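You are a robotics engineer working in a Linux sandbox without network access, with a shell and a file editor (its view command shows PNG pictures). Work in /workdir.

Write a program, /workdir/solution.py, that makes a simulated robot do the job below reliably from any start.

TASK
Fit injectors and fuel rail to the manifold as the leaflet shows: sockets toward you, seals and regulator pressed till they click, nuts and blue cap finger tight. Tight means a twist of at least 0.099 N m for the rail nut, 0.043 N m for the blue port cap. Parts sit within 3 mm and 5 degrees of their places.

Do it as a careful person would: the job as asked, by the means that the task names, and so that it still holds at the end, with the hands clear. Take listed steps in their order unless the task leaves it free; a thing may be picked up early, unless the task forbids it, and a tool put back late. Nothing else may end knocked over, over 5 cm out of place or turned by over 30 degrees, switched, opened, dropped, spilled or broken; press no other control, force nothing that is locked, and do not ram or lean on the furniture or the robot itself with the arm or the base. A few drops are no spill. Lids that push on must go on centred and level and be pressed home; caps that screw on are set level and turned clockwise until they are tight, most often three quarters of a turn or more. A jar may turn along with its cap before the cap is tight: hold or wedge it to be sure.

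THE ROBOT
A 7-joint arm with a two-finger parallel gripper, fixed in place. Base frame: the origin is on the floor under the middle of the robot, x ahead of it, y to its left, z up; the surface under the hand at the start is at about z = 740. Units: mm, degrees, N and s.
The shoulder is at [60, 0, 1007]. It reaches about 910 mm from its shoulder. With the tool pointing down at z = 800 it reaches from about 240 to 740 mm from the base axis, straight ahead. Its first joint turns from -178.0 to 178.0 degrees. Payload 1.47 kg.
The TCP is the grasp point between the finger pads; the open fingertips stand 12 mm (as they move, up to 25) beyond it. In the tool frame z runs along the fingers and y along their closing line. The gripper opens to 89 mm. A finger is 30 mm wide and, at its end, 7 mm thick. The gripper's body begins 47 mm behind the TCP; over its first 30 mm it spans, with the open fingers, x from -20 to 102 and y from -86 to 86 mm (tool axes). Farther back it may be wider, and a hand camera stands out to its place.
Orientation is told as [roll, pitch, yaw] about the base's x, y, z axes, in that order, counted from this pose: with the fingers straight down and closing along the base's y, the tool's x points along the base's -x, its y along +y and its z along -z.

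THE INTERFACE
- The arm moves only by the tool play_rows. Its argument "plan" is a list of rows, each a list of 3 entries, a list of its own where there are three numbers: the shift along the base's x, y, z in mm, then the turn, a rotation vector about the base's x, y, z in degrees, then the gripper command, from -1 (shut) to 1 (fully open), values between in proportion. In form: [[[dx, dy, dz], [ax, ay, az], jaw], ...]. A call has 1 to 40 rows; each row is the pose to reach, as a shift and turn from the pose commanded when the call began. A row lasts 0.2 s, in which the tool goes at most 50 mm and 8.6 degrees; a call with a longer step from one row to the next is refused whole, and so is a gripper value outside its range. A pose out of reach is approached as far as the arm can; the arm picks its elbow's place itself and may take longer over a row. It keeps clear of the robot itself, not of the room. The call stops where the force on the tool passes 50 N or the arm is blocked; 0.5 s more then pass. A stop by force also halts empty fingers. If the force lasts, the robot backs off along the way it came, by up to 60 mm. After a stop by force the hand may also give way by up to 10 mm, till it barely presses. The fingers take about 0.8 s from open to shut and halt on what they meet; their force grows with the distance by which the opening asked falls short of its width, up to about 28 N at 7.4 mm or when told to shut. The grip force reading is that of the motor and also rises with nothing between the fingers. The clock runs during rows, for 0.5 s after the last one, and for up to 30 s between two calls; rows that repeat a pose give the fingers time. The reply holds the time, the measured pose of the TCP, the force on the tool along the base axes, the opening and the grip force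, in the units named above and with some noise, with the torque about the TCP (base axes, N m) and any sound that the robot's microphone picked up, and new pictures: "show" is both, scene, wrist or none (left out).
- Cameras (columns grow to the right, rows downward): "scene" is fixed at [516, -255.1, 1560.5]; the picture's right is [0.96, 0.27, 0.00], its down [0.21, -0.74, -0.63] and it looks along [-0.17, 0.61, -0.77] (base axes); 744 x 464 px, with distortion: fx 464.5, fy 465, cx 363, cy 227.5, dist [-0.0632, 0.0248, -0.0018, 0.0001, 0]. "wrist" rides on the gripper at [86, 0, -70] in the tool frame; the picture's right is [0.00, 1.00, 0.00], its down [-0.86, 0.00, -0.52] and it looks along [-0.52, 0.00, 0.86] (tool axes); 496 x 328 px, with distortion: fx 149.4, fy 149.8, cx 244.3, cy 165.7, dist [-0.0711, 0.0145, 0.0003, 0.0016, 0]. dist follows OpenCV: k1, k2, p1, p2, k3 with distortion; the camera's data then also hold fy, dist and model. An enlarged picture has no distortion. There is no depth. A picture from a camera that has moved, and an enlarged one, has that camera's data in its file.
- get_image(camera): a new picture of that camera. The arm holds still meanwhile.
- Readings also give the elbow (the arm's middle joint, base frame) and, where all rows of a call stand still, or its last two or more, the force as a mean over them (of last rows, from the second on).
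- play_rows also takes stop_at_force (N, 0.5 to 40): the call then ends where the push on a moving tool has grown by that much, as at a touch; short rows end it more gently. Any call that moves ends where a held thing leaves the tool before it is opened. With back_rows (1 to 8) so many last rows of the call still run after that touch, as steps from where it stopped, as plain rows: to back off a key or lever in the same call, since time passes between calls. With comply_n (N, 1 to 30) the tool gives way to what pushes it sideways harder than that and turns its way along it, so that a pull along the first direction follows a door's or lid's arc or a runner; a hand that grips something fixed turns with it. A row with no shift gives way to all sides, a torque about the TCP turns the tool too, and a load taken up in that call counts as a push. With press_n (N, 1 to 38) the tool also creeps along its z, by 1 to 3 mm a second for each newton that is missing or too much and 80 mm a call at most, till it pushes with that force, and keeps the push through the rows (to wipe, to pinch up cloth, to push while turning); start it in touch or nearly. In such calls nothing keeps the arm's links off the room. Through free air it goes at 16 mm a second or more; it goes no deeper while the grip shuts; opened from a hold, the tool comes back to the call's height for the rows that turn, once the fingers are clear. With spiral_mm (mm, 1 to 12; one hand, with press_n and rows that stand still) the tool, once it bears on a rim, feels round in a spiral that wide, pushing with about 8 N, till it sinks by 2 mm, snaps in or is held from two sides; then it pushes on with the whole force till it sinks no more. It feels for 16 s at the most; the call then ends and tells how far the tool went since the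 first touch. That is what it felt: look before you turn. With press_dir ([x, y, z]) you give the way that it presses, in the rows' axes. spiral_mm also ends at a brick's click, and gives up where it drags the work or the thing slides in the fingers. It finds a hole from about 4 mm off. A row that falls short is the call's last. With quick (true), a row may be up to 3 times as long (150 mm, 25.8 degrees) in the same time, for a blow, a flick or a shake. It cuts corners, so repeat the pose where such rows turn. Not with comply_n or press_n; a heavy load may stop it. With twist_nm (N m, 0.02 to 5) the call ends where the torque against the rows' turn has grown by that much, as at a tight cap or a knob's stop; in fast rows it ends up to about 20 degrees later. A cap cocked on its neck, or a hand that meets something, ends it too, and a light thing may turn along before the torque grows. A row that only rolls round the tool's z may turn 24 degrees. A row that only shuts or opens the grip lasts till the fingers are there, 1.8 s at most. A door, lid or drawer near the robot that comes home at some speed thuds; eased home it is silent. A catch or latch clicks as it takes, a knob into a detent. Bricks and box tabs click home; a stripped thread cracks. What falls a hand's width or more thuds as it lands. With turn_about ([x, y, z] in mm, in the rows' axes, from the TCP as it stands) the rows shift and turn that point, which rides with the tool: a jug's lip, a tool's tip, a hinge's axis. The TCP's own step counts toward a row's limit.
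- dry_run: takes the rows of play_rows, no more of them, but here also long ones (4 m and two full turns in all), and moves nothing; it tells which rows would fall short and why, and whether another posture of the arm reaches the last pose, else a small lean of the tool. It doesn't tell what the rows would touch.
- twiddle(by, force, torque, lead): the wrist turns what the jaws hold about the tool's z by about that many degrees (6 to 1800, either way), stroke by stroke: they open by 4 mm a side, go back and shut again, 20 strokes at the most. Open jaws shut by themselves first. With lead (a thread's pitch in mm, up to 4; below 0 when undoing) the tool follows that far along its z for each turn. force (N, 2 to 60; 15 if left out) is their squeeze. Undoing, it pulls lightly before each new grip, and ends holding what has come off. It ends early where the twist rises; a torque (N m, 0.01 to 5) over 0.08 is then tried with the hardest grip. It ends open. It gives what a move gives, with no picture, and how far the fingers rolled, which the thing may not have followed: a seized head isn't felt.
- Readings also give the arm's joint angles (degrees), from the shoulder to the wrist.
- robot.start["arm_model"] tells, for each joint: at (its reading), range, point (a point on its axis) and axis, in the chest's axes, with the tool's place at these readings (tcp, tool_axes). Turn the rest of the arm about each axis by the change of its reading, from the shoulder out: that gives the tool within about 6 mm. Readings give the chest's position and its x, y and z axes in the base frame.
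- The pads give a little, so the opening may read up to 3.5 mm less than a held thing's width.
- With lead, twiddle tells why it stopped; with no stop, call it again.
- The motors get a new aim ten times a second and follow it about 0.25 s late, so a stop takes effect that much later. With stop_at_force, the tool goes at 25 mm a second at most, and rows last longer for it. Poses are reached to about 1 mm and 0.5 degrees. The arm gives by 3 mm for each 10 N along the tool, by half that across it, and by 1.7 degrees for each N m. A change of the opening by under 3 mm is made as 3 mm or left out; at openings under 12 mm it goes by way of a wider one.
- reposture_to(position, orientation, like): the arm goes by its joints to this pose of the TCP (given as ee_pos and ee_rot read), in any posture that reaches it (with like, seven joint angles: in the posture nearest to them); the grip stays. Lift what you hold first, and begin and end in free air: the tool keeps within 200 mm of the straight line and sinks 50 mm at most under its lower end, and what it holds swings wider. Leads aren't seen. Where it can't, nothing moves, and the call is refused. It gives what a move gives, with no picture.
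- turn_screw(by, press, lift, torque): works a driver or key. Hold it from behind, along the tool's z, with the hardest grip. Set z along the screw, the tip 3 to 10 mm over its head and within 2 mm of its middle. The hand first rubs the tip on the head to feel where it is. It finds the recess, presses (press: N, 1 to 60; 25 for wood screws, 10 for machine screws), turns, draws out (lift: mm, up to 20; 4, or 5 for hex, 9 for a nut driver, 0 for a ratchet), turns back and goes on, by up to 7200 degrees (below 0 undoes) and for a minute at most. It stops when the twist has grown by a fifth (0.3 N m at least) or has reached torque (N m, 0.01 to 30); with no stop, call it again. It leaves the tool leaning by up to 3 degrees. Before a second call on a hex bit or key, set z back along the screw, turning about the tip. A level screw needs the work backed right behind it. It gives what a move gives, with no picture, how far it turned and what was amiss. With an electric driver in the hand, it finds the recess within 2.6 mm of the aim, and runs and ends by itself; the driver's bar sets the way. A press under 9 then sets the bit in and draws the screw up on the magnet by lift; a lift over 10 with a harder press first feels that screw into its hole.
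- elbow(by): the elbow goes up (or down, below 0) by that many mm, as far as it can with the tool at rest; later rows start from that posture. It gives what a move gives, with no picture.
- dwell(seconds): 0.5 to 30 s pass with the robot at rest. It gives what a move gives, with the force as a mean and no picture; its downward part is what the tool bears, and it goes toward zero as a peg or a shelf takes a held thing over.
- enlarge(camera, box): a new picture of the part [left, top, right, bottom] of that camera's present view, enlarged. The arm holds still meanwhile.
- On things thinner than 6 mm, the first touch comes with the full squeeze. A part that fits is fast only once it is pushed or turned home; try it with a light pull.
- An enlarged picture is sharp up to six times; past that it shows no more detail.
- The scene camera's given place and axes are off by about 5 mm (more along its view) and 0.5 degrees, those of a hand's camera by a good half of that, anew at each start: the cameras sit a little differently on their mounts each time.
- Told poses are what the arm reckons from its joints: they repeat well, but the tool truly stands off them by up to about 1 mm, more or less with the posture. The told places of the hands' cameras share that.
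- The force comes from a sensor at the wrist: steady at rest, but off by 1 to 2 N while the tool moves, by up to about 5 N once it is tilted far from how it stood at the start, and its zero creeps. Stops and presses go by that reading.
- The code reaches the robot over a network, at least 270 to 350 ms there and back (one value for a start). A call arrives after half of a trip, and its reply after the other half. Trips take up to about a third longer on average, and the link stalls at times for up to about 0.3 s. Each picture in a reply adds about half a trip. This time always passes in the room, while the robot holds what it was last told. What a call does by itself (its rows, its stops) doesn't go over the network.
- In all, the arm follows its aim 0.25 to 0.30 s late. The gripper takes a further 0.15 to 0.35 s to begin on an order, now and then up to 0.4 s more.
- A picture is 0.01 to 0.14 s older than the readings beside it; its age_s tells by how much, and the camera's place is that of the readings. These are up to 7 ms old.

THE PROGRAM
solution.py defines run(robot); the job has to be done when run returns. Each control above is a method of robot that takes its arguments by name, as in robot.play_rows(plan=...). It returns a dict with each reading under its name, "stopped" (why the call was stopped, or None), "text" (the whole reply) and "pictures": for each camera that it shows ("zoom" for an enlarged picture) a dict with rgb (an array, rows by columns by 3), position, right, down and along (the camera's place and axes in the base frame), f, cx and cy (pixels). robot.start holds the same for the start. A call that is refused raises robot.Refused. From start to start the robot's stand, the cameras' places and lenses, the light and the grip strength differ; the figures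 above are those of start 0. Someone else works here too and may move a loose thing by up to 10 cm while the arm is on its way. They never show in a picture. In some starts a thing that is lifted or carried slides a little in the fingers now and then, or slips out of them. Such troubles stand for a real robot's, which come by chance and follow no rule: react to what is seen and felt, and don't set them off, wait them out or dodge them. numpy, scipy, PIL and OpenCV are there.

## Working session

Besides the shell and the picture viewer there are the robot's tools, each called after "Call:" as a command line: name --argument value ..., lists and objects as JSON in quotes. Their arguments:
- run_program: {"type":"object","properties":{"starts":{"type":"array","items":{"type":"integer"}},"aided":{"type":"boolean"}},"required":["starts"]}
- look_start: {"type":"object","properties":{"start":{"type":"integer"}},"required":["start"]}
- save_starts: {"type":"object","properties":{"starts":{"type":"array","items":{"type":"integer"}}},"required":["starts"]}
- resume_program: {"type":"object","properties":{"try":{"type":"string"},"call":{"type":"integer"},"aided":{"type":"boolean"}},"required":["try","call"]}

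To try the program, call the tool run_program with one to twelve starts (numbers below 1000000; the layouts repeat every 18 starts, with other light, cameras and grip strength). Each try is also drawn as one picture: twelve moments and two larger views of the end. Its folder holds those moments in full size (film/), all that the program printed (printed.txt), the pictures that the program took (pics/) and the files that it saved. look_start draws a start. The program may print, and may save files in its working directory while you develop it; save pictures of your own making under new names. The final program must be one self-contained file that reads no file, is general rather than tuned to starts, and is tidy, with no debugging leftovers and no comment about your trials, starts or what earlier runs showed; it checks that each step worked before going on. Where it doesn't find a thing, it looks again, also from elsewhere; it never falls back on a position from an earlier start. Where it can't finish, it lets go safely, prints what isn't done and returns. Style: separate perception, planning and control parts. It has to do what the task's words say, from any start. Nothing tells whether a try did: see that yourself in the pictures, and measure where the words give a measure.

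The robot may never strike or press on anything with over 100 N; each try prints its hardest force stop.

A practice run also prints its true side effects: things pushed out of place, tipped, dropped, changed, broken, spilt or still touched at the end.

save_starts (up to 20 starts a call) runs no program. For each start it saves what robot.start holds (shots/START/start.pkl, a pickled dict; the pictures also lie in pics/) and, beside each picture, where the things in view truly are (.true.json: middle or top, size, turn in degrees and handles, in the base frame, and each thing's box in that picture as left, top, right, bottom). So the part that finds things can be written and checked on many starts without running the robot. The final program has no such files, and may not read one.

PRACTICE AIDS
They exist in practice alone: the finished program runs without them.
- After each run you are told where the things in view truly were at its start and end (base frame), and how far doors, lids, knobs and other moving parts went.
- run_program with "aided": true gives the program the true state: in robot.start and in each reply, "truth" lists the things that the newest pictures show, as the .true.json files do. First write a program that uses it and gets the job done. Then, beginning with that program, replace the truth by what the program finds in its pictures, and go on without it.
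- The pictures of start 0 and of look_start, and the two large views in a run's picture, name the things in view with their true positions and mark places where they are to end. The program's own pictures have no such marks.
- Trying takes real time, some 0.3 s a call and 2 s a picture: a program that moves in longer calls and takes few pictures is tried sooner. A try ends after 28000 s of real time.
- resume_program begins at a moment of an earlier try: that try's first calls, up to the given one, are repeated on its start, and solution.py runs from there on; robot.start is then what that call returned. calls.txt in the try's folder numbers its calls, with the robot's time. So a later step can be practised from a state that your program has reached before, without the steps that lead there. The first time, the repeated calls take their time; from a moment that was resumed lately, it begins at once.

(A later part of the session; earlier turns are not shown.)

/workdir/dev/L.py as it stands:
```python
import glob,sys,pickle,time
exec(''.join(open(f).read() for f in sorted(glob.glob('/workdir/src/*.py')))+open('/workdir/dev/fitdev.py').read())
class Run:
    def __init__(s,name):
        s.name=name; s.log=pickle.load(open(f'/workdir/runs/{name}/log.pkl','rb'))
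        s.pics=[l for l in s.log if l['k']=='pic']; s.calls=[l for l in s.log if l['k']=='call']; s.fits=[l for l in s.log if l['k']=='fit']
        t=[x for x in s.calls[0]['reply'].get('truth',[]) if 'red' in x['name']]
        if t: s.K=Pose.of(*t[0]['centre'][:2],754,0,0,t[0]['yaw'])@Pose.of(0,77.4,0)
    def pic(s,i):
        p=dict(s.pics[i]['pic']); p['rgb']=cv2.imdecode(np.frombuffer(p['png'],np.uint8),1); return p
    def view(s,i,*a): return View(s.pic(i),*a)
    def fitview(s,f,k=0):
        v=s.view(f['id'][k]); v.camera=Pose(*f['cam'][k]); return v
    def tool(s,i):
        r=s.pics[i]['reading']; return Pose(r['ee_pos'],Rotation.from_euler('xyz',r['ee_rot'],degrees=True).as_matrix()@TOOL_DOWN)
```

Call:
run_program --starts '[36,37,38,39,40,41,42,43]' --aided true

```text
start 36: the program ran to its end; ended at 2405 s after 777 calls; force stops 0; side effects: none; picture: runs/032_start36/film.png
truly, at the start (base frame, mm): yellow injector middle [233.0, 475.0, 790.0], turned -61.0 degrees; yellow injector middle [277.0, 499.0, 790.0], turned -61.0 degrees; yellow injector middle [321.0, 524.0, 790.0], turned -61.0 degrees; yellow injector middle [365.0, 548.0, 790.0], turned -61.0 degrees; rail spacer middle [553.0, 116.0, 769.0], turned -61.0 degrees; rail spacer middle [597.0, 140.0, 769.0], turned -61.0 degrees; red fuel rail middle [342.0, 233.0, 777.0], turned -61.0 degrees; black injector seal middle [267.0, 429.0, 760.0], turned -61.0 degrees; black injector seal middle [311.0, 453.0, 760.0], turned -61.0 degrees; black injector seal middle [354.0, 477.0, 760.0], turned -61.0 degrees; black injector seal middle [398.0, 501.0, 760.0], turned -61.0 degrees; rail nut middle [467.0, 66.0, 759.0], turned -61.0 degrees; rail nut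 middle [511.0, 90.0, 759.0], turned -61.0 degrees; pressure regulator middle [603.0, 78.0, 780.0], turned -61.0 degrees; blue port cap middle [522.0, 38.0, 761.0], turned -61.0 degrees; inlet manifold middle [437.0, 286.0, 830.0], turned -61.0 degrees
truly, at the end (base frame, mm): yellow injector middle [466.0, 158.0, 842.0], turned -61.0 degrees; yellow injector middle [344.0, 379.0, 842.0], turned -61.0 degrees; yellow injector middle [385.0, 305.0, 842.0], turned -60.0 degrees; yellow injector middle [425.0, 232.0, 842.0], turned -61.0 degrees; rail spacer middle [393.0, 358.0, 875.0], turned 48.0 degrees; rail spacer middle [474.0, 211.0, 875.0], turned 12.0 degrees; red fuel rail middle [421.0, 277.0, 886.0], turned -61.0 degrees; black injector seal middle [350.0, 382.0, 818.0], turned -166.0 degrees; black injector seal middle [391.0, 308.0, 818.0], turned -116.0 degrees; black injector seal middle [431.0, 235.0, 818.0], turned 179.0 degrees; black injector seal middle [472.0, 161.0, 818.0], turned -123.0 degrees; rail nut middle [393.0, 358.0, 900.0], turned 26.0 degrees; rail nut middle [509.0, 140.0, 759.0], turned -53.0 degrees; pressure regulator middle [603.0, 78.0, 780.0], turned -61.0 degrees; blue port cap middle [522.0, 38.0, 761.0], turned -61.0 degrees; inlet manifold middle [437.0, 286.0, 830.0], turned -61.0 degrees
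Stopped, because the fingers met something over the nut.
Not done: nut 2, regulator, blue cap

start 37: the program ran to its end; ended at 2945 s after 860 calls; force stops 0; side effects: none; picture: runs/032_start37/film.png
truly, at the start (base frame, mm): yellow injector middle [466.0, 136.0, 790.0], turned -106.0 degrees; yellow injector middle [514.0, 122.0, 790.0], turned -106.0 degrees; yellow injector middle [562.0, 108.0, 790.0], turned -106.0 degrees; yellow injector middle [610.0, 94.0, 790.0], turned -106.0 degrees; rail spacer middle [438.0, -344.0, 769.0], turned -106.0 degrees; rail spacer middle [486.0, -358.0, 769.0], turned -106.0 degrees; red fuel rail middle [371.0, -112.0, 777.0], turned -106.0 degrees; black injector seal middle [456.0, 79.0, 760.0], turned -106.0 degrees; black injector seal middle [504.0, 65.0, 760.0], turned -106.0 degrees; black injector seal middle [552.0, 51.0, 760.0], turned -106.0 degrees; black injector seal middle [601.0, 38.0, 760.0], turned -106.0 degrees; rail nut middle [342.0, -319.0, 759.0], turned -106.0 degrees; rail nut middle [390.0, -332.0, 759.0], turned -106.0 degrees; pressure regulator middle [447.0, -406.0, 780.0], turned -106.0 degrees; blue port cap middle [361.0, -377.0, 761.0], turned -106.0 degrees
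truly, at the end (base frame, mm): yellow injector middle [476.0, -11.0, 842.0], turned -106.0 degrees; yellow injector middle [452.0, -92.0, 842.0], turned -105.0 degrees; yellow injector middle [429.0, -172.0, 842.0], turned -106.0 degrees; yellow injector middle [665.0, 65.0, 753.0], turned 0.0 degrees; rail spacer middle [438.0, -344.0, 769.0], turned -106.0 degrees; rail spacer middle [486.0, -358.0, 769.0], turned -106.0 degrees; red fuel rail middle [371.0, -112.0, 777.0], turned -106.0 degrees; black injector seal middle [482.0, -13.0, 818.0], turned 147.0 degrees; black injector seal middle [459.0, -93.0, 818.0], turned -165.0 degrees; black injector seal middle [436.0, -174.0, 818.0], turned 134.0 degrees; black injector seal middle [412.0, -255.0, 818.0], turned -166.0 degrees; rail nut middle [342.0, -319.0, 759.0], turned -106.0 degrees; rail nut middle [390.0, -332.0, 759.0], turned -106.0 degrees; pressure regulator middle [447.0, -406.0, 780.0], turned -106.0 degrees; blue port cap middle [361.0, -377.0, 761.0], turned -106.0 degrees; inlet manifold middle [476.0, -142.0, 830.0], turned -106.0 degrees
Stopped, because the hand has no room to grip the injector.
Not done: injector 4, spacer 1, spacer 2, rail, nut 1, nut 2, regulator, blue cap

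start 38: the program ran to its end; ended at 3078 s after 798 calls; force stops 0; side effects: none; picture: runs/032_start38/film.png
truly, at the start (base frame, mm): yellow injector middle [333.0, 475.0, 790.0], turned -61.0 degrees; yellow injector middle [377.0, 499.0, 790.0], turned -61.0 degrees; yellow injector middle [421.0, 524.0, 790.0], turned -61.0 degrees; yellow injector middle [465.0, 548.0, 790.0], turned -61.0 degrees; rail spacer middle [653.0, 116.0, 769.0], turned -61.0 degrees; rail spacer middle [697.0, 140.0, 769.0], turned -61.0 degrees; red fuel rail middle [442.0, 233.0, 777.0], turned -61.0 degrees; black injector seal middle [367.0, 429.0, 760.0], turned -61.0 degrees; black injector seal middle [411.0, 453.0, 760.0], turned -61.0 degrees; black injector seal middle [454.0, 477.0, 760.0], turned -61.0 degrees; black injector seal middle [498.0, 501.0, 760.0], turned -61.0 degrees; rail nut middle [567.0, 66.0, 759.0], turned -61.0 degrees; rail nut middle [611.0, 90.0, 759.0], turned -61.0 degrees; pressure regulator middle [703.0, 78.0, 780.0], turned -61.0 degrees; blue port cap middle [622.0, 38.0, 761.0], turned -61.0 degrees
truly, at the end (base frame, mm): yellow injector middle [444.0, 379.0, 842.0], turned -61.0 degrees; yellow injector middle [464.0, 346.0, 774.0], turned 25.0 degrees; yellow injector middle [485.0, 305.0, 842.0], turned -62.0 degrees; yellow injector middle [462.0, 440.0, 767.0], turned -44.0 degrees; rail spacer middle [654.0, 116.0, 769.0], turned -61.0 degrees; rail spacer middle [697.0, 140.0, 769.0], turned -61.0 degrees; red fuel rail middle [442.0, 233.0, 777.0], turned -61.0 degrees; black injector seal middle [450.0, 382.0, 818.0], turned -166.0 degrees; black injector seal middle [491.0, 308.0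, 818.0], turned -121.0 degrees; black injector seal middle [531.0, 235.0, 818.0], turned 179.0 degrees; black injector seal middle [572.0, 161.0, 818.0], turned -121.0 degrees; rail nut middle [567.0, 66.0, 759.0], turned -61.0 degrees; rail nut middle [611.0, 90.0, 759.0], turned -61.0 degrees; pressure regulator middle [703.0, 78.0, 780.0], turned -61.0 degrees; blue port cap middle [622.0, 38.0, 761.0], turned -61.0 degrees; inlet manifold middle [537.0, 286.0, 830.0], turned -61.0 degrees
Stopped, because the injector is not where it was seen.
Not done: injector 3, injector 4, spacer 1, spacer 2, rail, nut 1, nut 2, regulator, blue cap

start 39: the program ran to its end; ended at 2735 s after 883 calls; force stops 0; side effects: none; picture: runs/032_start39/film.png
truly, at the start (base frame, mm): yellow injector middle [333.0, 525.0, 790.0], turned -61.0 degrees; yellow injector middle [377.0, 549.0, 790.0], turned -61.0 degrees; yellow injector middle [421.0, 574.0, 790.0], turned -61.0 degrees; yellow injector middle [465.0, 598.0, 790.0], turned -61.0 degrees; rail spacer middle [653.0, 166.0, 769.0], turned -61.0 degrees; rail spacer middle [697.0, 190.0, 769.0], turned -61.0 degrees; red fuel rail middle [441.0, 283.0, 777.0], turned -61.0 degrees; black injector seal middle [367.0, 479.0, 760.0], turned -61.0 degrees; black injector seal middle [411.0, 503.0, 760.0], turned -61.0 degrees; black injector seal middle [454.0, 527.0, 760.0], turned -61.0 degrees; black injector seal middle [498.0, 551.0, 760.0], turned -61.0 degrees; rail nut middle [567.0, 116.0, 759.0], turned -61.0 degrees; rail nut middle [611.0, 140.0, 759.0], turned -61.0 degrees; pressure regulator middle [703.0, 128.0, 780.0], turned -61.0 degrees; blue port cap middle [622.0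, 88.0, 761.0], turned -61.0 degrees
truly, at the end (base frame, mm): yellow injector middle [444.0, 429.0, 842.0], turned -61.0 degrees; yellow injector middle [485.0, 355.0, 842.0], turned -61.0 degrees; yellow injector middle [525.0, 282.0, 842.0], turned -61.0 degrees; yellow injector middle [566.0, 208.0, 842.0], turned -61.0 degrees; rail spacer middle [493.0, 408.0, 875.0], turned 59.0 degrees; rail spacer middle [574.0, 261.0, 875.0], turned -1.0 degrees; red fuel rail middle [522.0, 327.0, 886.0], turned -61.0 degrees; black injector seal middle [449.0, 432.0, 818.0], turned -166.0 degrees; black injector seal middle [572.0, 211.0, 818.0], turned -179.0 degrees; black injector seal middle [490.0, 358.0, 818.0], turned -121.0 degrees; black injector seal middle [531.0, 285.0, 818.0], turned -166.0 degrees; rail nut middle [574.0, 261.0, 900.0], turned -24.0 degrees; rail nut middle [493.0, 408.0, 900.0], turned -113.0 degrees; pressure regulator middle [577.0, 203.0, 920.0], turned -56.0 degrees; blue port cap middle [445.0, 440.0, 907.0], turned -21.0 degrees; inlet manifold middle [537.0, 336.0, 830.0], turned -61.0 degrees
All is fitted.

start 40: the program ran to its end; ended at 2213 s after 759 calls; force stops 0; side effects: none; picture: runs/032_start40/film.png
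truly, at the start (base frame, mm): yellow injector middle [283.0, 475.0, 790.0], turned -61.0 degrees; yellow injector middle [327.0, 499.0, 790.0], turned -61.0 degrees; yellow injector middle [371.0, 524.0, 790.0], turned -61.0 degrees; yellow injector middle [415.0, 548.0, 790.0], turned -61.0 degrees; rail spacer middle [603.0, 116.0, 769.0], turned -61.0 degrees; rail spacer middle [647.0, 140.0, 769.0], turned -61.0 degrees; red fuel rail middle [392.0, 233.0, 777.0], turned -61.0 degrees; black injector seal middle [317.0, 429.0, 760.0], turned -61.0 degrees; black injector seal middle [361.0, 453.0, 760.0], turned -61.0 degrees; black injector seal middle [404.0, 477.0, 760.0], turned -61.0 degrees; black injector seal middle [448.0, 501.0, 760.0], turned -61.0 degrees; rail nut middle [517.0, 66.0, 759.0], turned -61.0 degrees; rail nut middle [561.0, 90.0, 759.0], turned -61.0 degrees; pressure regulator middle [653.0, 78.0, 780.0], turned -61.0 degrees; blue port cap middle [572.0, 38.0, 761.0], turned -61.0 degrees; inlet manifold middle [487.0, 286.0, 830.0], turned -61.0 degrees
truly, at the end (base frame, mm): yellow injector middle [516.0, 158.0, 842.0], turned -61.0 degrees; yellow injector middle [395.0, 379.0, 842.0], turned -61.0 degrees; yellow injector middle [435.0, 305.0, 842.0], turned -62.0 degrees; yellow injector middle [475.0, 232.0, 842.0], turned -61.0 degrees; rail spacer middle [443.0, 357.0, 875.0], turned 76.0 degrees; rail spacer middle [525.0, 211.0, 875.0], turned 13.0 degrees; red fuel rail middle [472.0, 277.0, 886.0], turned -61.0 degrees; black injector seal middle [400.0, 382.0, 818.0], turned -166.0 degrees; black injector seal middle [441.0, 308.0, 818.0], turned 59.0 degrees; black injector seal middle [481.0, 235.0, 818.0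], turned 179.0 degrees; black injector seal middle [522.0, 161.0, 818.0], turned -115.0 degrees; rail nut middle [443.0, 358.0, 900.0], turned 9.0 degrees; rail nut middle [524.0, 211.0, 900.0], turned -23.0 degrees; pressure regulator middle [527.0, 153.0, 920.0], turned -49.0 degrees; blue port cap middle [395.0, 391.0, 907.0], turned -8.0 degrees; inlet manifold middle [487.0, 286.0, 830.0], turned -61.0 degrees
All is fitted.

start 41: the program ran to its end; ended at 2359 s after 806 calls; force stops 0; side effects: none; picture: runs/032_start41/film.png
truly, at the start (base frame, mm): yellow injector middle [234.0, 575.0, 790.0], turned -61.0 degrees; yellow injector middle [277.0, 599.0, 790.0], turned -61.0 degrees; yellow injector middle [321.0, 624.0, 790.0], turned -61.0 degrees; yellow injector middle [365.0, 648.0, 790.0], turned -61.0 degrees; rail spacer middle [554.0, 216.0, 769.0], turned -61.0 degrees; rail spacer middle [597.0, 240.0, 769.0], turned -61.0 degrees; red fuel rail middle [342.0, 333.0, 777.0], turned -61.0 degrees; black injector seal middle [267.0, 529.0, 760.0], turned -61.0 degrees; black injector seal middle [311.0, 553.0, 760.0], turned -61.0 degrees; black injector seal middle [354.0, 577.0, 760.0], turned -61.0 degrees; black injector seal middle [398.0, 601.0, 760.0], turned -61.0 degrees; rail nut middle [467.0, 166.0, 759.0], turned -61.0 degrees; rail nut middle [511.0, 190.0, 759.0], turned -61.0 degrees; pressure regulator middle [603.0, 178.0, 780.0], turned -61.0 degrees; blue port cap middle [522.0, 138.0, 761.0], turned -61.0 degrees
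truly, at the end (base frame, mm): yellow injector middle [466.0, 258.0, 842.0], turned -60.0 degrees; yellow injector middle [345.0, 479.0, 842.0], turned -60.0 degrees; yellow injector middle [385.0, 405.0, 842.0], turned -61.0 degrees; yellow injector middle [426.0, 332.0, 842.0], turned -61.0 degrees; rail spacer middle [393.0, 457.0, 875.0], turned 72.0 degrees; rail spacer middle [475.0, 311.0, 875.0], turned 59.0 degrees; red fuel rail middle [422.0, 378.0, 886.0], turned -61.0 degrees; black injector seal middle [350.0, 482.0, 818.0], turned 179.0 degrees; black injector seal middle [391.0, 409.0, 818.0], turned -76.0 degrees; black injector seal middle [431.0, 335.0, 818.0], turned 180.0 degrees; black injector seal middle [472.0, 261.0, 818.0], turned -121.0 degrees; rail nut middle [393.0, 458.0, 900.0], turned 6.0 degrees; rail nut middle [474.0, 311.0, 900.0], turned -129.0 degrees; pressure regulator middle [477.0, 253.0, 920.0], turned 143.0 degrees; blue port cap middle [345.0, 491.0, 907.0], turned -9.0 degrees; inlet manifold middle [437.0, 386.0, 830.0], turned -61.0 degrees
All is fitted.

start 42: the program ran to its end; ended at 2914 s after 943 calls; force stops 0; side effects: none; picture: runs/032_start42/film.png
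truly, at the start (base frame, mm): yellow injector middle [333.0, 575.0, 790.0], turned -61.0 degrees; yellow injector middle [377.0, 599.0, 790.0], turned -61.0 degrees; yellow injector middle [421.0, 624.0, 790.0], turned -61.0 degrees; yellow injector middle [465.0, 648.0, 790.0], turned -61.0 degrees; rail spacer middle [653.0, 216.0, 769.0], turned -61.0 degrees; rail spacer middle [697.0, 240.0, 769.0], turned -61.0 degrees; red fuel rail middle [441.0, 333.0, 777.0], turned -61.0 degrees; black injector seal middle [367.0, 529.0, 760.0], turned -61.0 degrees; black injector seal middle [411.0, 553.0, 760.0], turned -61.0 degrees; black injector seal middle [454.0, 577.0, 760.0], turned -61.0 degrees; black injector seal middle [498.0, 601.0, 760.0], turned -61.0 degrees; rail nut middle [567.0, 166.0, 759.0], turned -61.0 degrees; rail nut middle [611.0, 190.0, 759.0], turned -61.0 degrees; pressure regulator middle [703.0, 178.0, 780.0], turned -61.0 degrees; blue port cap middle [622.0, 138.0, 761.0], turned -61.0 degrees
truly, at the end (base frame, mm): yellow injector middle [566.0, 258.0, 842.0], turned -61.0 degrees; yellow injector middle [444.0, 479.0, 842.0], turned -61.0 degrees; yellow injector middle [484.0, 405.0, 842.0], turned -61.0 degrees; yellow injector middle [525.0, 332.0, 842.0], turned -61.0 degrees; rail spacer middle [493.0, 458.0, 875.0], turned 59.0 degrees; rail spacer middle [574.0, 312.0, 875.0], turned 59.0 degrees; red fuel rail middle [521.0, 378.0, 886.0], turned -61.0 degrees; black injector seal middle [449.0, 482.0, 818.0], turned -167.0 degrees; black injector seal middle [490.0, 408.0, 818.0], turned -121.0 degrees; black injector seal middle [572.0, 262.0, 818.0], turned -1.0 degrees; black injector seal middle [531.0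, 335.0, 818.0], turned -136.0 degrees; rail nut middle [493.0, 458.0, 900.0], turned 5.0 degrees; rail nut middle [574.0, 311.0, 900.0], turned -113.0 degrees; pressure regulator middle [577.0, 253.0, 920.0], turned -61.0 degrees; blue port cap middle [445.0, 491.0, 907.0], turned -84.0 degrees; inlet manifold middle [537.0, 386.0, 830.0], turned -61.0 degrees
All is fitted.

start 43: the program ran to its end; ended at 2205 s after 729 calls; force stops 0; side effects: none; picture: runs/032_start43/film.png
truly, at the start (base frame, mm): yellow injector middle [233.0, 475.0, 790.0], turned -61.0 degrees; yellow injector middle [277.0, 499.0, 790.0], turned -61.0 degrees; yellow injector middle [321.0, 524.0, 790.0], turned -61.0 degrees; yellow injector middle [365.0, 548.0, 790.0], turned -61.0 degrees; rail spacer middle [553.0, 116.0, 769.0], turned -61.0 degrees; rail spacer middle [597.0, 140.0, 769.0], turned -61.0 degrees; red fuel rail middle [342.0, 233.0, 777.0], turned -61.0 degrees; black injector seal middle [267.0, 429.0, 760.0], turned -61.0 degrees; black injector seal middle [311.0, 453.0, 760.0], turned -61.0 degrees; black injector seal middle [354.0, 477.0, 760.0], turned -61.0 degrees; black injector seal middle [398.0, 501.0, 760.0], turned -61.0 degrees; rail nut middle [467.0, 66.0, 759.0], turned -61.0 degrees; rail nut middle [511.0, 90.0, 759.0], turned -61.0 degrees; pressure regulator middle [603.0, 78.0, 780.0], turned -61.0 degrees; blue port cap middle [522.0, 38.0, 761.0], turned -61.0 degrees; inlet manifold middle [437.0, 286.0, 830.0], turned -61.0 degrees
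truly, at the end (base frame, mm): yellow injector middle [344.0, 379.0, 842.0], turned -61.0 degrees; yellow injector middle [385.0, 305.0, 842.0], turned -61.0 degrees; yellow injector middle [425.0, 232.0, 842.0], turned -61.0 degrees; yellow injector middle [466.0, 158.0, 842.0], turned -62.0 degrees; rail spacer middle [393.0, 358.0, 875.0], turned 59.0 degrees; rail spacer middle [475.0, 211.0, 875.0], turned -1.0 degrees; red fuel rail middle [422.0, 277.0, 886.0], turned -61.0 degrees; black injector seal middle [350.0, 382.0, 818.0], turned -165.0 degrees; black injector seal middle [391.0, 308.0, 818.0], turned -121.0 degrees; black injector seal middle [431.0, 235.0, 818.0], turned 179.0 degrees; black injector seal middle [472.0, 161.0, 818.0], turned -121.0 degrees; rail nut middle [393.0, 358.0, 900.0], turned 4.0 degrees; rail nut middle [474.0, 211.0, 900.0], turned 157.0 degrees; pressure regulator middle [477.0, 153.0, 920.0], turned -46.0 degrees; blue port cap middle [345.0, 390.0, 907.0], turned 6.0 degrees; inlet manifold middle [437.0, 286.0, 830.0], turned -61.0 degrees
All is fitted.
```

```bash
cd /workdir; for s in 36 37 38 39 40 41 42 43; do echo "== $s $(grep -h SCENARIO runs/032_start$s/trace.txt | cut -c16-200 | tr -d "'") drops $(grep -c DROPPED runs/032_start$s/trace.txt) natural $(grep -c '!!.*left the tool' runs/032_start$s/trace.txt)"; done; python dev/story.py 032_start36 575 700 2>&1 | cut -c1-170 | grep -v "recover () -> None" | head -36
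```

```text
== 36  [(drop, injector 1), (drop, injector 3), (drop, nut 2), (hover, blue cap)] drops 3 natural 0
== 37  [(drop, injector 2), (drop, injector 4), (slide, injector 4), (drop, seal 1), (hover, blue cap)] drops 3 natural 2
== 38  [(drop, injector 2), (drop, injector 3), (hover, nut 2), (hover, blue cap)] drops 2 natural 0
== 39  [(drop, injector 2), (drop, injector 4), (slide, injector 3), (drop, seal 2), (hover, nut 1)] drops 4 natural 0
== 40  [(drop, injector 2), (drop, injector 1), (slide, injector 1), (drop, regulator)] drops 3 natural 4
== 41  [(drop, injector 3), (drop, injector 1), (drop, seal 2), (drop, regulator)] drops 4 natural 0
== 42  [(drop, injector 1), (drop, injector 4), (drop, seal 3), (hover, nut 1), (hover, blue cap)] drops 5 natural 0
== 43  [(drop, injector 2), (drop, injector 4), (slide, injector 1), (drop, seal 1), (hover, nut 2)] drops 4 natural 0
579 survey nut[164 23 6] TRUE nut(209,-1,25)t0y0 nut(164,21,5)t0y8
588 examine (nut[163 23 0]h3l0) -> nut[163 22 0]h8l0
590 grasp (nut[163 22 0]h8l0,G(p28,w13/25)) ! the fingers met something over the nut
590 rescue (nut[163 22 0]h8l0) ! the fingers met something over the nut
597 survey nut[163 23 6] TRUE nut(164,21,5)t0y8
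605 examine (nut[163 23 0]h5l0) -> nut[163 22 0]h8l0
607 grasp (nut[163 22 0]h8l0,G(p28,w13/25)) ! the fingers met something over the nut
607 rescue (nut[163 22 0]h8l0) ! the fingers met something over the nut
614 survey nut[163 23 6] TRUE nut(164,21,5)t0y8
622 examine (nut[163 23 0]h10l0) -> nut[163 22 0]h8l0
624 grasp (nut[163 22 0]h8l0,G(p28,w13/25)) ! the fingers met something over the nut
624 rescue (nut[163 22 0]h8l0) ! the fingers met something over the nut
631 survey nut[163 23 6] TRUE nut(164,21,5)t0y8
642 examine (nut[162 23 0]h0l0) -> nut[163 22 0]h8l0
644 grasp (nut[163 22 0]h8l0,G(p28,w13/25)) ! the fingers met something over the nut
644 rescue (nut[163 22 0]h8l0) ! the fingers met something over the nut
651 survey nut[163 23 6] TRUE nut(164,21,5)t0y8
659 examine (nut[163 23 0]h4l0) -> nut[163 22 0]h8l0
662 grasp (nut[163 22 0]h8l0,G(p60,w14/19)) ! the fingers met something over the nut
662 rescue (nut[163 22 0]h8l0) ! the fingers met something over the nut
669 survey nut[163 23 6] TRUE nut(164,21,5)t0y8
678 examine (nut[163 23 0]h9l0) -> nut[163 22 -0]h8l0
680 grasp (nut[163 22 -0]h8l0,G(p28,w13/25)) ! the fingers met something over the nut
680 rescue (nut[163 22 -0]h8l0) ! the fingers met something over the nut
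687 survey nut[163 23 6] TRUE nut(164,21,5)t0y8
698 examine (nut[163 23 0]h7l0) -> nut[163 22 -0]h7l0
700 grasp (nut[163 22 -0]h7l0,G(p28,w13/25)) ! the fingers met something over the nut
700 rescue (nut[163 22 -0]h7l0) ! the fingers met something over the nut
```

```bash
cd /workdir; python dev/story.py 032_start37 200 640 2>&1 | cut -c1-170 | grep -vE "recover \(\) -> None|examine \(inj\[-?(12[56]|4[12]) -?0 5[34]\]|lower .*-> -?0$" | head -44
```

```text
202 examine (sea[126 -0 58]h0l0) -> sea[126 0 59]h0l0
226 examine (inj[-264 -50 0]h-0l0) -> inj[-263 -50 1]h0l0
230 grasp (inj[-263 -50 1]h0l0,G(p0,w21/33)) -> None inj[0 -0 61]h90l179 w20 f28
232 check_load () -> None
251 examine (inj[-264 -0 0]h0l0) -> inj[-263 -0 1]h-86l0
253 grasp (inj[-263 -0 1]h-86l0,G(p0,w21/33)) ! the fingers met something over the injector
274 survey TRUE 
286 examine (inj[-264 -1 0]h2l0) -> inj[-263 -1 2]h-86l0
288 grasp (inj[-263 -1 2]h-86l0,G(p16,w21/33)) ! the fingers met something over the injector
295 survey TRUE 
307 examine (inj[-264 0 0]h5l0) -> inj[-264 0 2]h4l0
311 grasp (inj[-264 0 2]h4l0,G(p0,w21/33)) -> None inj[0 -0 60]h90l179 w20 f27
313 DROPPED injector [-230 0 155]h93l180
313 still_holds () -> False inj[0 -0 60]h90l179 w0 f22
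320 survey inj[-170 3 34] TRUE inj(-263,-7,56)t0y4 inj(-169,-3,34)t0y3
333 examine (inj[-170 3 0]h-0l0) -> inj[-170 2 0]h2l0
338 grasp (inj[-170 2 0]h2l0,G(p-10,w14/26)) -> None inj[10 -0 79]h149l170 w13 f27
340 check_load () -> None
342 lower ([-360 -110 -12]h-0l0,16) -> -1
345 put_down () -> None TRUE inj(-358,-116,20)t0y0 t-s(-545,237,-5)t0y15
350 examine (inj[-360 -109 -14]h0l0) -> inj[-359 -109 -13]h-1l0
354 grasp (inj[-359 -109 -13]h-1l0,G(p0,w21/33)) -> None inj[0 0 60]h90l179 w20 f28
356 check_load () -> None
375 examine (inj[-264 50 0]h0l0) -> inj[-263 49 1]h0l0
379 grasp (inj[-263 49 1]h0l0,G(p0,w21/33)) -> None inj[-0 -0 60]h89l179 w20 f28
381 check_load () -> None
403 examine (inj[-264 100 0]h-0l0) -> inj[-263 99 2]h-0l0
407 grasp (inj[-263 99 2]h-0l0,G(p0,w21/33)) -> None inj[-0 0 60]h90l179 w20 f28
409 DROPPED injector [-263 100 141]h89l180
409 still_holds () -> False inj[-0 0 60]h90l179 w0 f22
416 survey rai[ -1 -91 23] inj[-250 149 -3]l90 TRUE inj(-262,93,56)t0y0 inj(-250,154,-1)t90y106
437 examine (inj[-217 157 -3]h-75l90) -> None
441 examine (inj[-217 157 -3]h-75l90) -> inj[-216 157 -2]h72l90
441 rescue (inj[-216 157 -2]h72l90) ! the hand has no room to grip the injector
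448 survey inj[-250 148 -3]l90 TRUE inj(-250,154,-1)t90y106 t-s(-549,244,15)t0y17
468 examine (inj[-217 157 -3]h-74l90) -> inj[-217 157 -3]h105l90
468 rescue (inj[-217 157 -3]h105l90) ! the hand has no room to grip the injector
475 survey inj[-250 148 -3]l90 TRUE inj(-250,154,-1)t90y106
495 examine (inj[-217 157 -3]h-75l90) -> None
499 examine (inj[-217 157 -3]h-75l90) -> inj[-217 157 -3]h98l90
499 rescue (inj[-217 157 -3]h98l90) ! the hand has no room to grip the injector
520 survey inj[-250 147 -3]l90 TRUE inj(-250,154,-1)t90y106
540 examine (inj[-217 156 -3]h-74l90) -> None
544 examine (inj[-217 156 -3]h-74l90) -> inj[-216 157 -2]h-58l90
```

```bash
cd /workdir; python dev/story.py 032_start38 190 560 2>&1 | cut -c1-170 | grep -vE "recover \(\) -> None|examine \(inj\[-?(12[56]|4[12]) -?0 5[34]\]|lower .*-> -?0$" | head -44
```

```text
202 examine (inj[-264 -50 0]h1l0) -> inj[-263 -50 2]h0l0
206 grasp (inj[-263 -50 2]h0l0,G(p0,w21/33)) -> None inj[-0 0 60]h89l180 w20 f27
208 check_load () -> None
227 examine (inj[-264 -0 0]h1l0) -> inj[-263 -0 1]h0l0
231 grasp (inj[-263 -0 1]h0l0,G(p0,w21/33)) -> None inj[0 0 60]h90l179 w20 f28
233 DROPPED injector [-133 -0 197]h90l179
233 still_holds () -> False inj[0 0 60]h90l179 w0 f22
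254 survey TRUE inj(-86,-6,20)t124y86
267 examine (inj[-264 49 0]h0l0) -> inj[-264 49 1]h0l0
271 grasp (inj[-264 49 1]h0l0,G(p0,w21/33)) -> None inj[0 -0 60]h90l179 w20 f28
273 check_load () -> None
292 examine (inj[-264 100 0]h0l0) -> inj[-263 99 1]h-0l0
296 grasp (inj[-263 99 1]h-0l0,G(p0,w21/33)) -> None inj[0 0 60]h89l179 w20 f27
298 DROPPED injector [-203 79 170]h89l180
298 still_holds () -> False inj[0 0 60]h89l179 w0 f22
319 survey inj[-172 41 20]l66 TRUE inj(-87,-6,20)t123y86 inj(-171,38,13)t66y17
336 examine (inj[-181 70 5]h17l66) -> None
340 examine (inj[-181 70 5]h17l66) -> None
344 examine (inj[-181 70 5]h17l66) -> None
344 track_down (inj[-181 70 5]h17l66,None) ! the injector is not where it was seen
365 survey inj[-171 41 20]l66 TRUE inj(-87,-6,20)t123y86 inj(-171,38,13)t66y17
381 examine (inj[-180 70 5]h18l66) -> None
385 examine (inj[-180 70 5]h18l66) -> None
389 examine (inj[-180 70 5]h18l66) -> None
389 track_down (inj[-180 70 5]h18l66,None) ! the injector is not where it was seen
410 survey inj[-171 41 20]l66 TRUE inj(-87,-6,20)t123y86 inj(-171,38,13)t66y17
426 examine (inj[-180 70 5]h18l66) -> None
430 examine (inj[-180 70 5]h18l66) -> None
434 examine (inj[-180 70 5]h18l66) -> None
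434 track_down (inj[-180 70 5]h18l66,None) ! the injector is not where it was seen
455 survey inj[-171 41 20]l66 TRUE inj(-87,-6,20)t123y86 inj(-171,38,13)t66y17
471 examine (inj[-180 70 5]h18l66) -> None
475 examine (inj[-180 70 5]h18l66) -> None
479 examine (inj[-180 70 5]h18l66) -> None
479 track_down (inj[-180 70 5]h18l66,None) ! the injector is not where it was seen
500 survey inj[-172 41 20]l66 TRUE inj(-87,-6,20)t123y86 inj(-171,38,13)t66y17
516 examine (inj[-180 70 5]h17l66) -> None
520 examine (inj[-180 70 5]h17l66) -> None
524 examine (inj[-180 70 5]h17l66) -> None
524 track_down (inj[-180 70 5]h17l66,None) ! the injector is not where it was seen
545 survey nut[207 -49 6]l180 inj[-171 41 20]l66 TRUE inj(-87,-6,20)t123y86 inj(-171,38,13)t66y17
```

```bash
cd /workdir && ls && ls dev src runs | head -150 && wc -l src/* && cat dev/build.sh
```

```text
__pycache__
an.py
dev
pics
runs
shots
solution.py
src
start0
v
dev:
L.py
build.sh
calls.py
dims.py
drop.py
e1.py
e2.py
e3.py
e4.py
e5.py
e6.py
e7.py
e8.py
e9.py
ed.py
ex.py
fitdev.py
hook.py
inhand.py
lib0.py
m0.npy
m1.npy
m_10.npy
m_2.npy
m_5.npy
m_7.npy
man.py
mont.py
plan_test.py
posture.py
pr.sh
rest.py
show.py
slips.py
snaps.py
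src_v1
src_v2
src_v3
src_v4
src_v5
src_v6
src_v7
src_v8
src_v9
stats.py
story.py
t1.py
t10.py
t11.py
t12.py
t13.py
t14.py
t15.py
t16.py
t17.py
t18.py
t19.py
t2.py
t20.py
t21.py
t22.py
t23.py
t3.py
t4.py
t5.py
t6.py
t7.py
t8.py
t9.py
tools.py
w1.py
x1.py
x10.py
x11.py
x2.py
x3.py
x4.py
x5.py
x6.py
x7.py
x8.py
x9.py

runs:
002_start0
003_start2
004_start0
005_start0
006_start0
007_start0
008_start0
009_start0
010_start0
011_start0
012_start0
013_start0
013_start1
013_start10
013_start13
013_start15
013_start16
013_start2
013_start3
013_start5
013_start6
013_start7
013_start8
014_start6
015_start1
015_start6
016_start0
016_start1
016_start2
016_start3
016_start4
016_start5
016_start6
016_start7
016_start8
016_start9
017_start5
018_start1
018_start3
018_start5
018_start7
018_start8
018_start9
019_start7
020_start18
020_start19
020_start20
020_start21
020_start22
020_start23
020_start24
020_start25
020_start26
020_start27
021_start0
021_start1
021_start2
021_start3
021_start4
021_start6
022_start10
022_start13
022_start15
022_start5
022_start7
  282 src/10_geometry.py
  254 src/20_kit.py
  193 src/30_view.py
  243 src/35_find.py
  378 src/40_plan.py
  190 src/50_arm.py
  415 src/60_fitter.py
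 1955 total
#!/bin/bash
cd /workdir; if [ "$1" = final ]; then cat src/*.py > solution.py; else cat src/*.py dev/hook.py "$@" > solution.py; fi; python -m py_compile solution.py
dev/src_v4 = run 024 (normal, unaided, starts 28-35, with hook)
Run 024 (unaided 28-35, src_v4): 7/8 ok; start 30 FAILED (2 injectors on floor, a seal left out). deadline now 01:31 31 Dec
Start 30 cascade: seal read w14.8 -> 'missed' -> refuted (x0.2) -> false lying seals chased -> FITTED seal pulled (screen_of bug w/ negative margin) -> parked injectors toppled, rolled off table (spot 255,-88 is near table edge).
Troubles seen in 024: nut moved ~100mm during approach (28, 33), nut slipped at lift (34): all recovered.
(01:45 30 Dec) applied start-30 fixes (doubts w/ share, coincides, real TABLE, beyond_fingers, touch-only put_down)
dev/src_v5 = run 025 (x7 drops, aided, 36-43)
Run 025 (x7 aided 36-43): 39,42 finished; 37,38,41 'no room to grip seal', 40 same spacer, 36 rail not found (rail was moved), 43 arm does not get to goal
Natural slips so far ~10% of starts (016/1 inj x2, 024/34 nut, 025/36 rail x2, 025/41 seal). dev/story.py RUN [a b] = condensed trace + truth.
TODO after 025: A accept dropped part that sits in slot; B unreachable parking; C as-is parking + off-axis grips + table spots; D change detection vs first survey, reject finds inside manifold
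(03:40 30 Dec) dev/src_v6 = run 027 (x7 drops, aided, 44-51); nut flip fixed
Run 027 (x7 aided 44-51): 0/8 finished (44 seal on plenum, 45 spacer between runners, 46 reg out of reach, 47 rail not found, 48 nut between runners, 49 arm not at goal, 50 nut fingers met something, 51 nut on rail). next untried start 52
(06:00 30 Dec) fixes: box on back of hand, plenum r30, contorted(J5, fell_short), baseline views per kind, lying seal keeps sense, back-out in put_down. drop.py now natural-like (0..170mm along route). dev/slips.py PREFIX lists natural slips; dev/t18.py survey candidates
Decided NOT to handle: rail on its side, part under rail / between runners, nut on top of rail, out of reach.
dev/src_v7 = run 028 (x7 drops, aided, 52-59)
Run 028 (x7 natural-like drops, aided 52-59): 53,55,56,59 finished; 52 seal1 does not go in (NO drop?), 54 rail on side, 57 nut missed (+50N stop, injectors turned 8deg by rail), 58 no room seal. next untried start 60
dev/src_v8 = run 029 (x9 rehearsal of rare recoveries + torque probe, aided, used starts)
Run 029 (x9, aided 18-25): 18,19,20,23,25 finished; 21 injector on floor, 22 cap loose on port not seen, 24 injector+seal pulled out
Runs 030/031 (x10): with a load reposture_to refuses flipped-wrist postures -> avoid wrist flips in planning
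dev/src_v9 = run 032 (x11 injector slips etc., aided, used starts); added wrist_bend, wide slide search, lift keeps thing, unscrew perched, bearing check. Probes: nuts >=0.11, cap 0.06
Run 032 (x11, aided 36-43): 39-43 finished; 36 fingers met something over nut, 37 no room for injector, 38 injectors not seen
```

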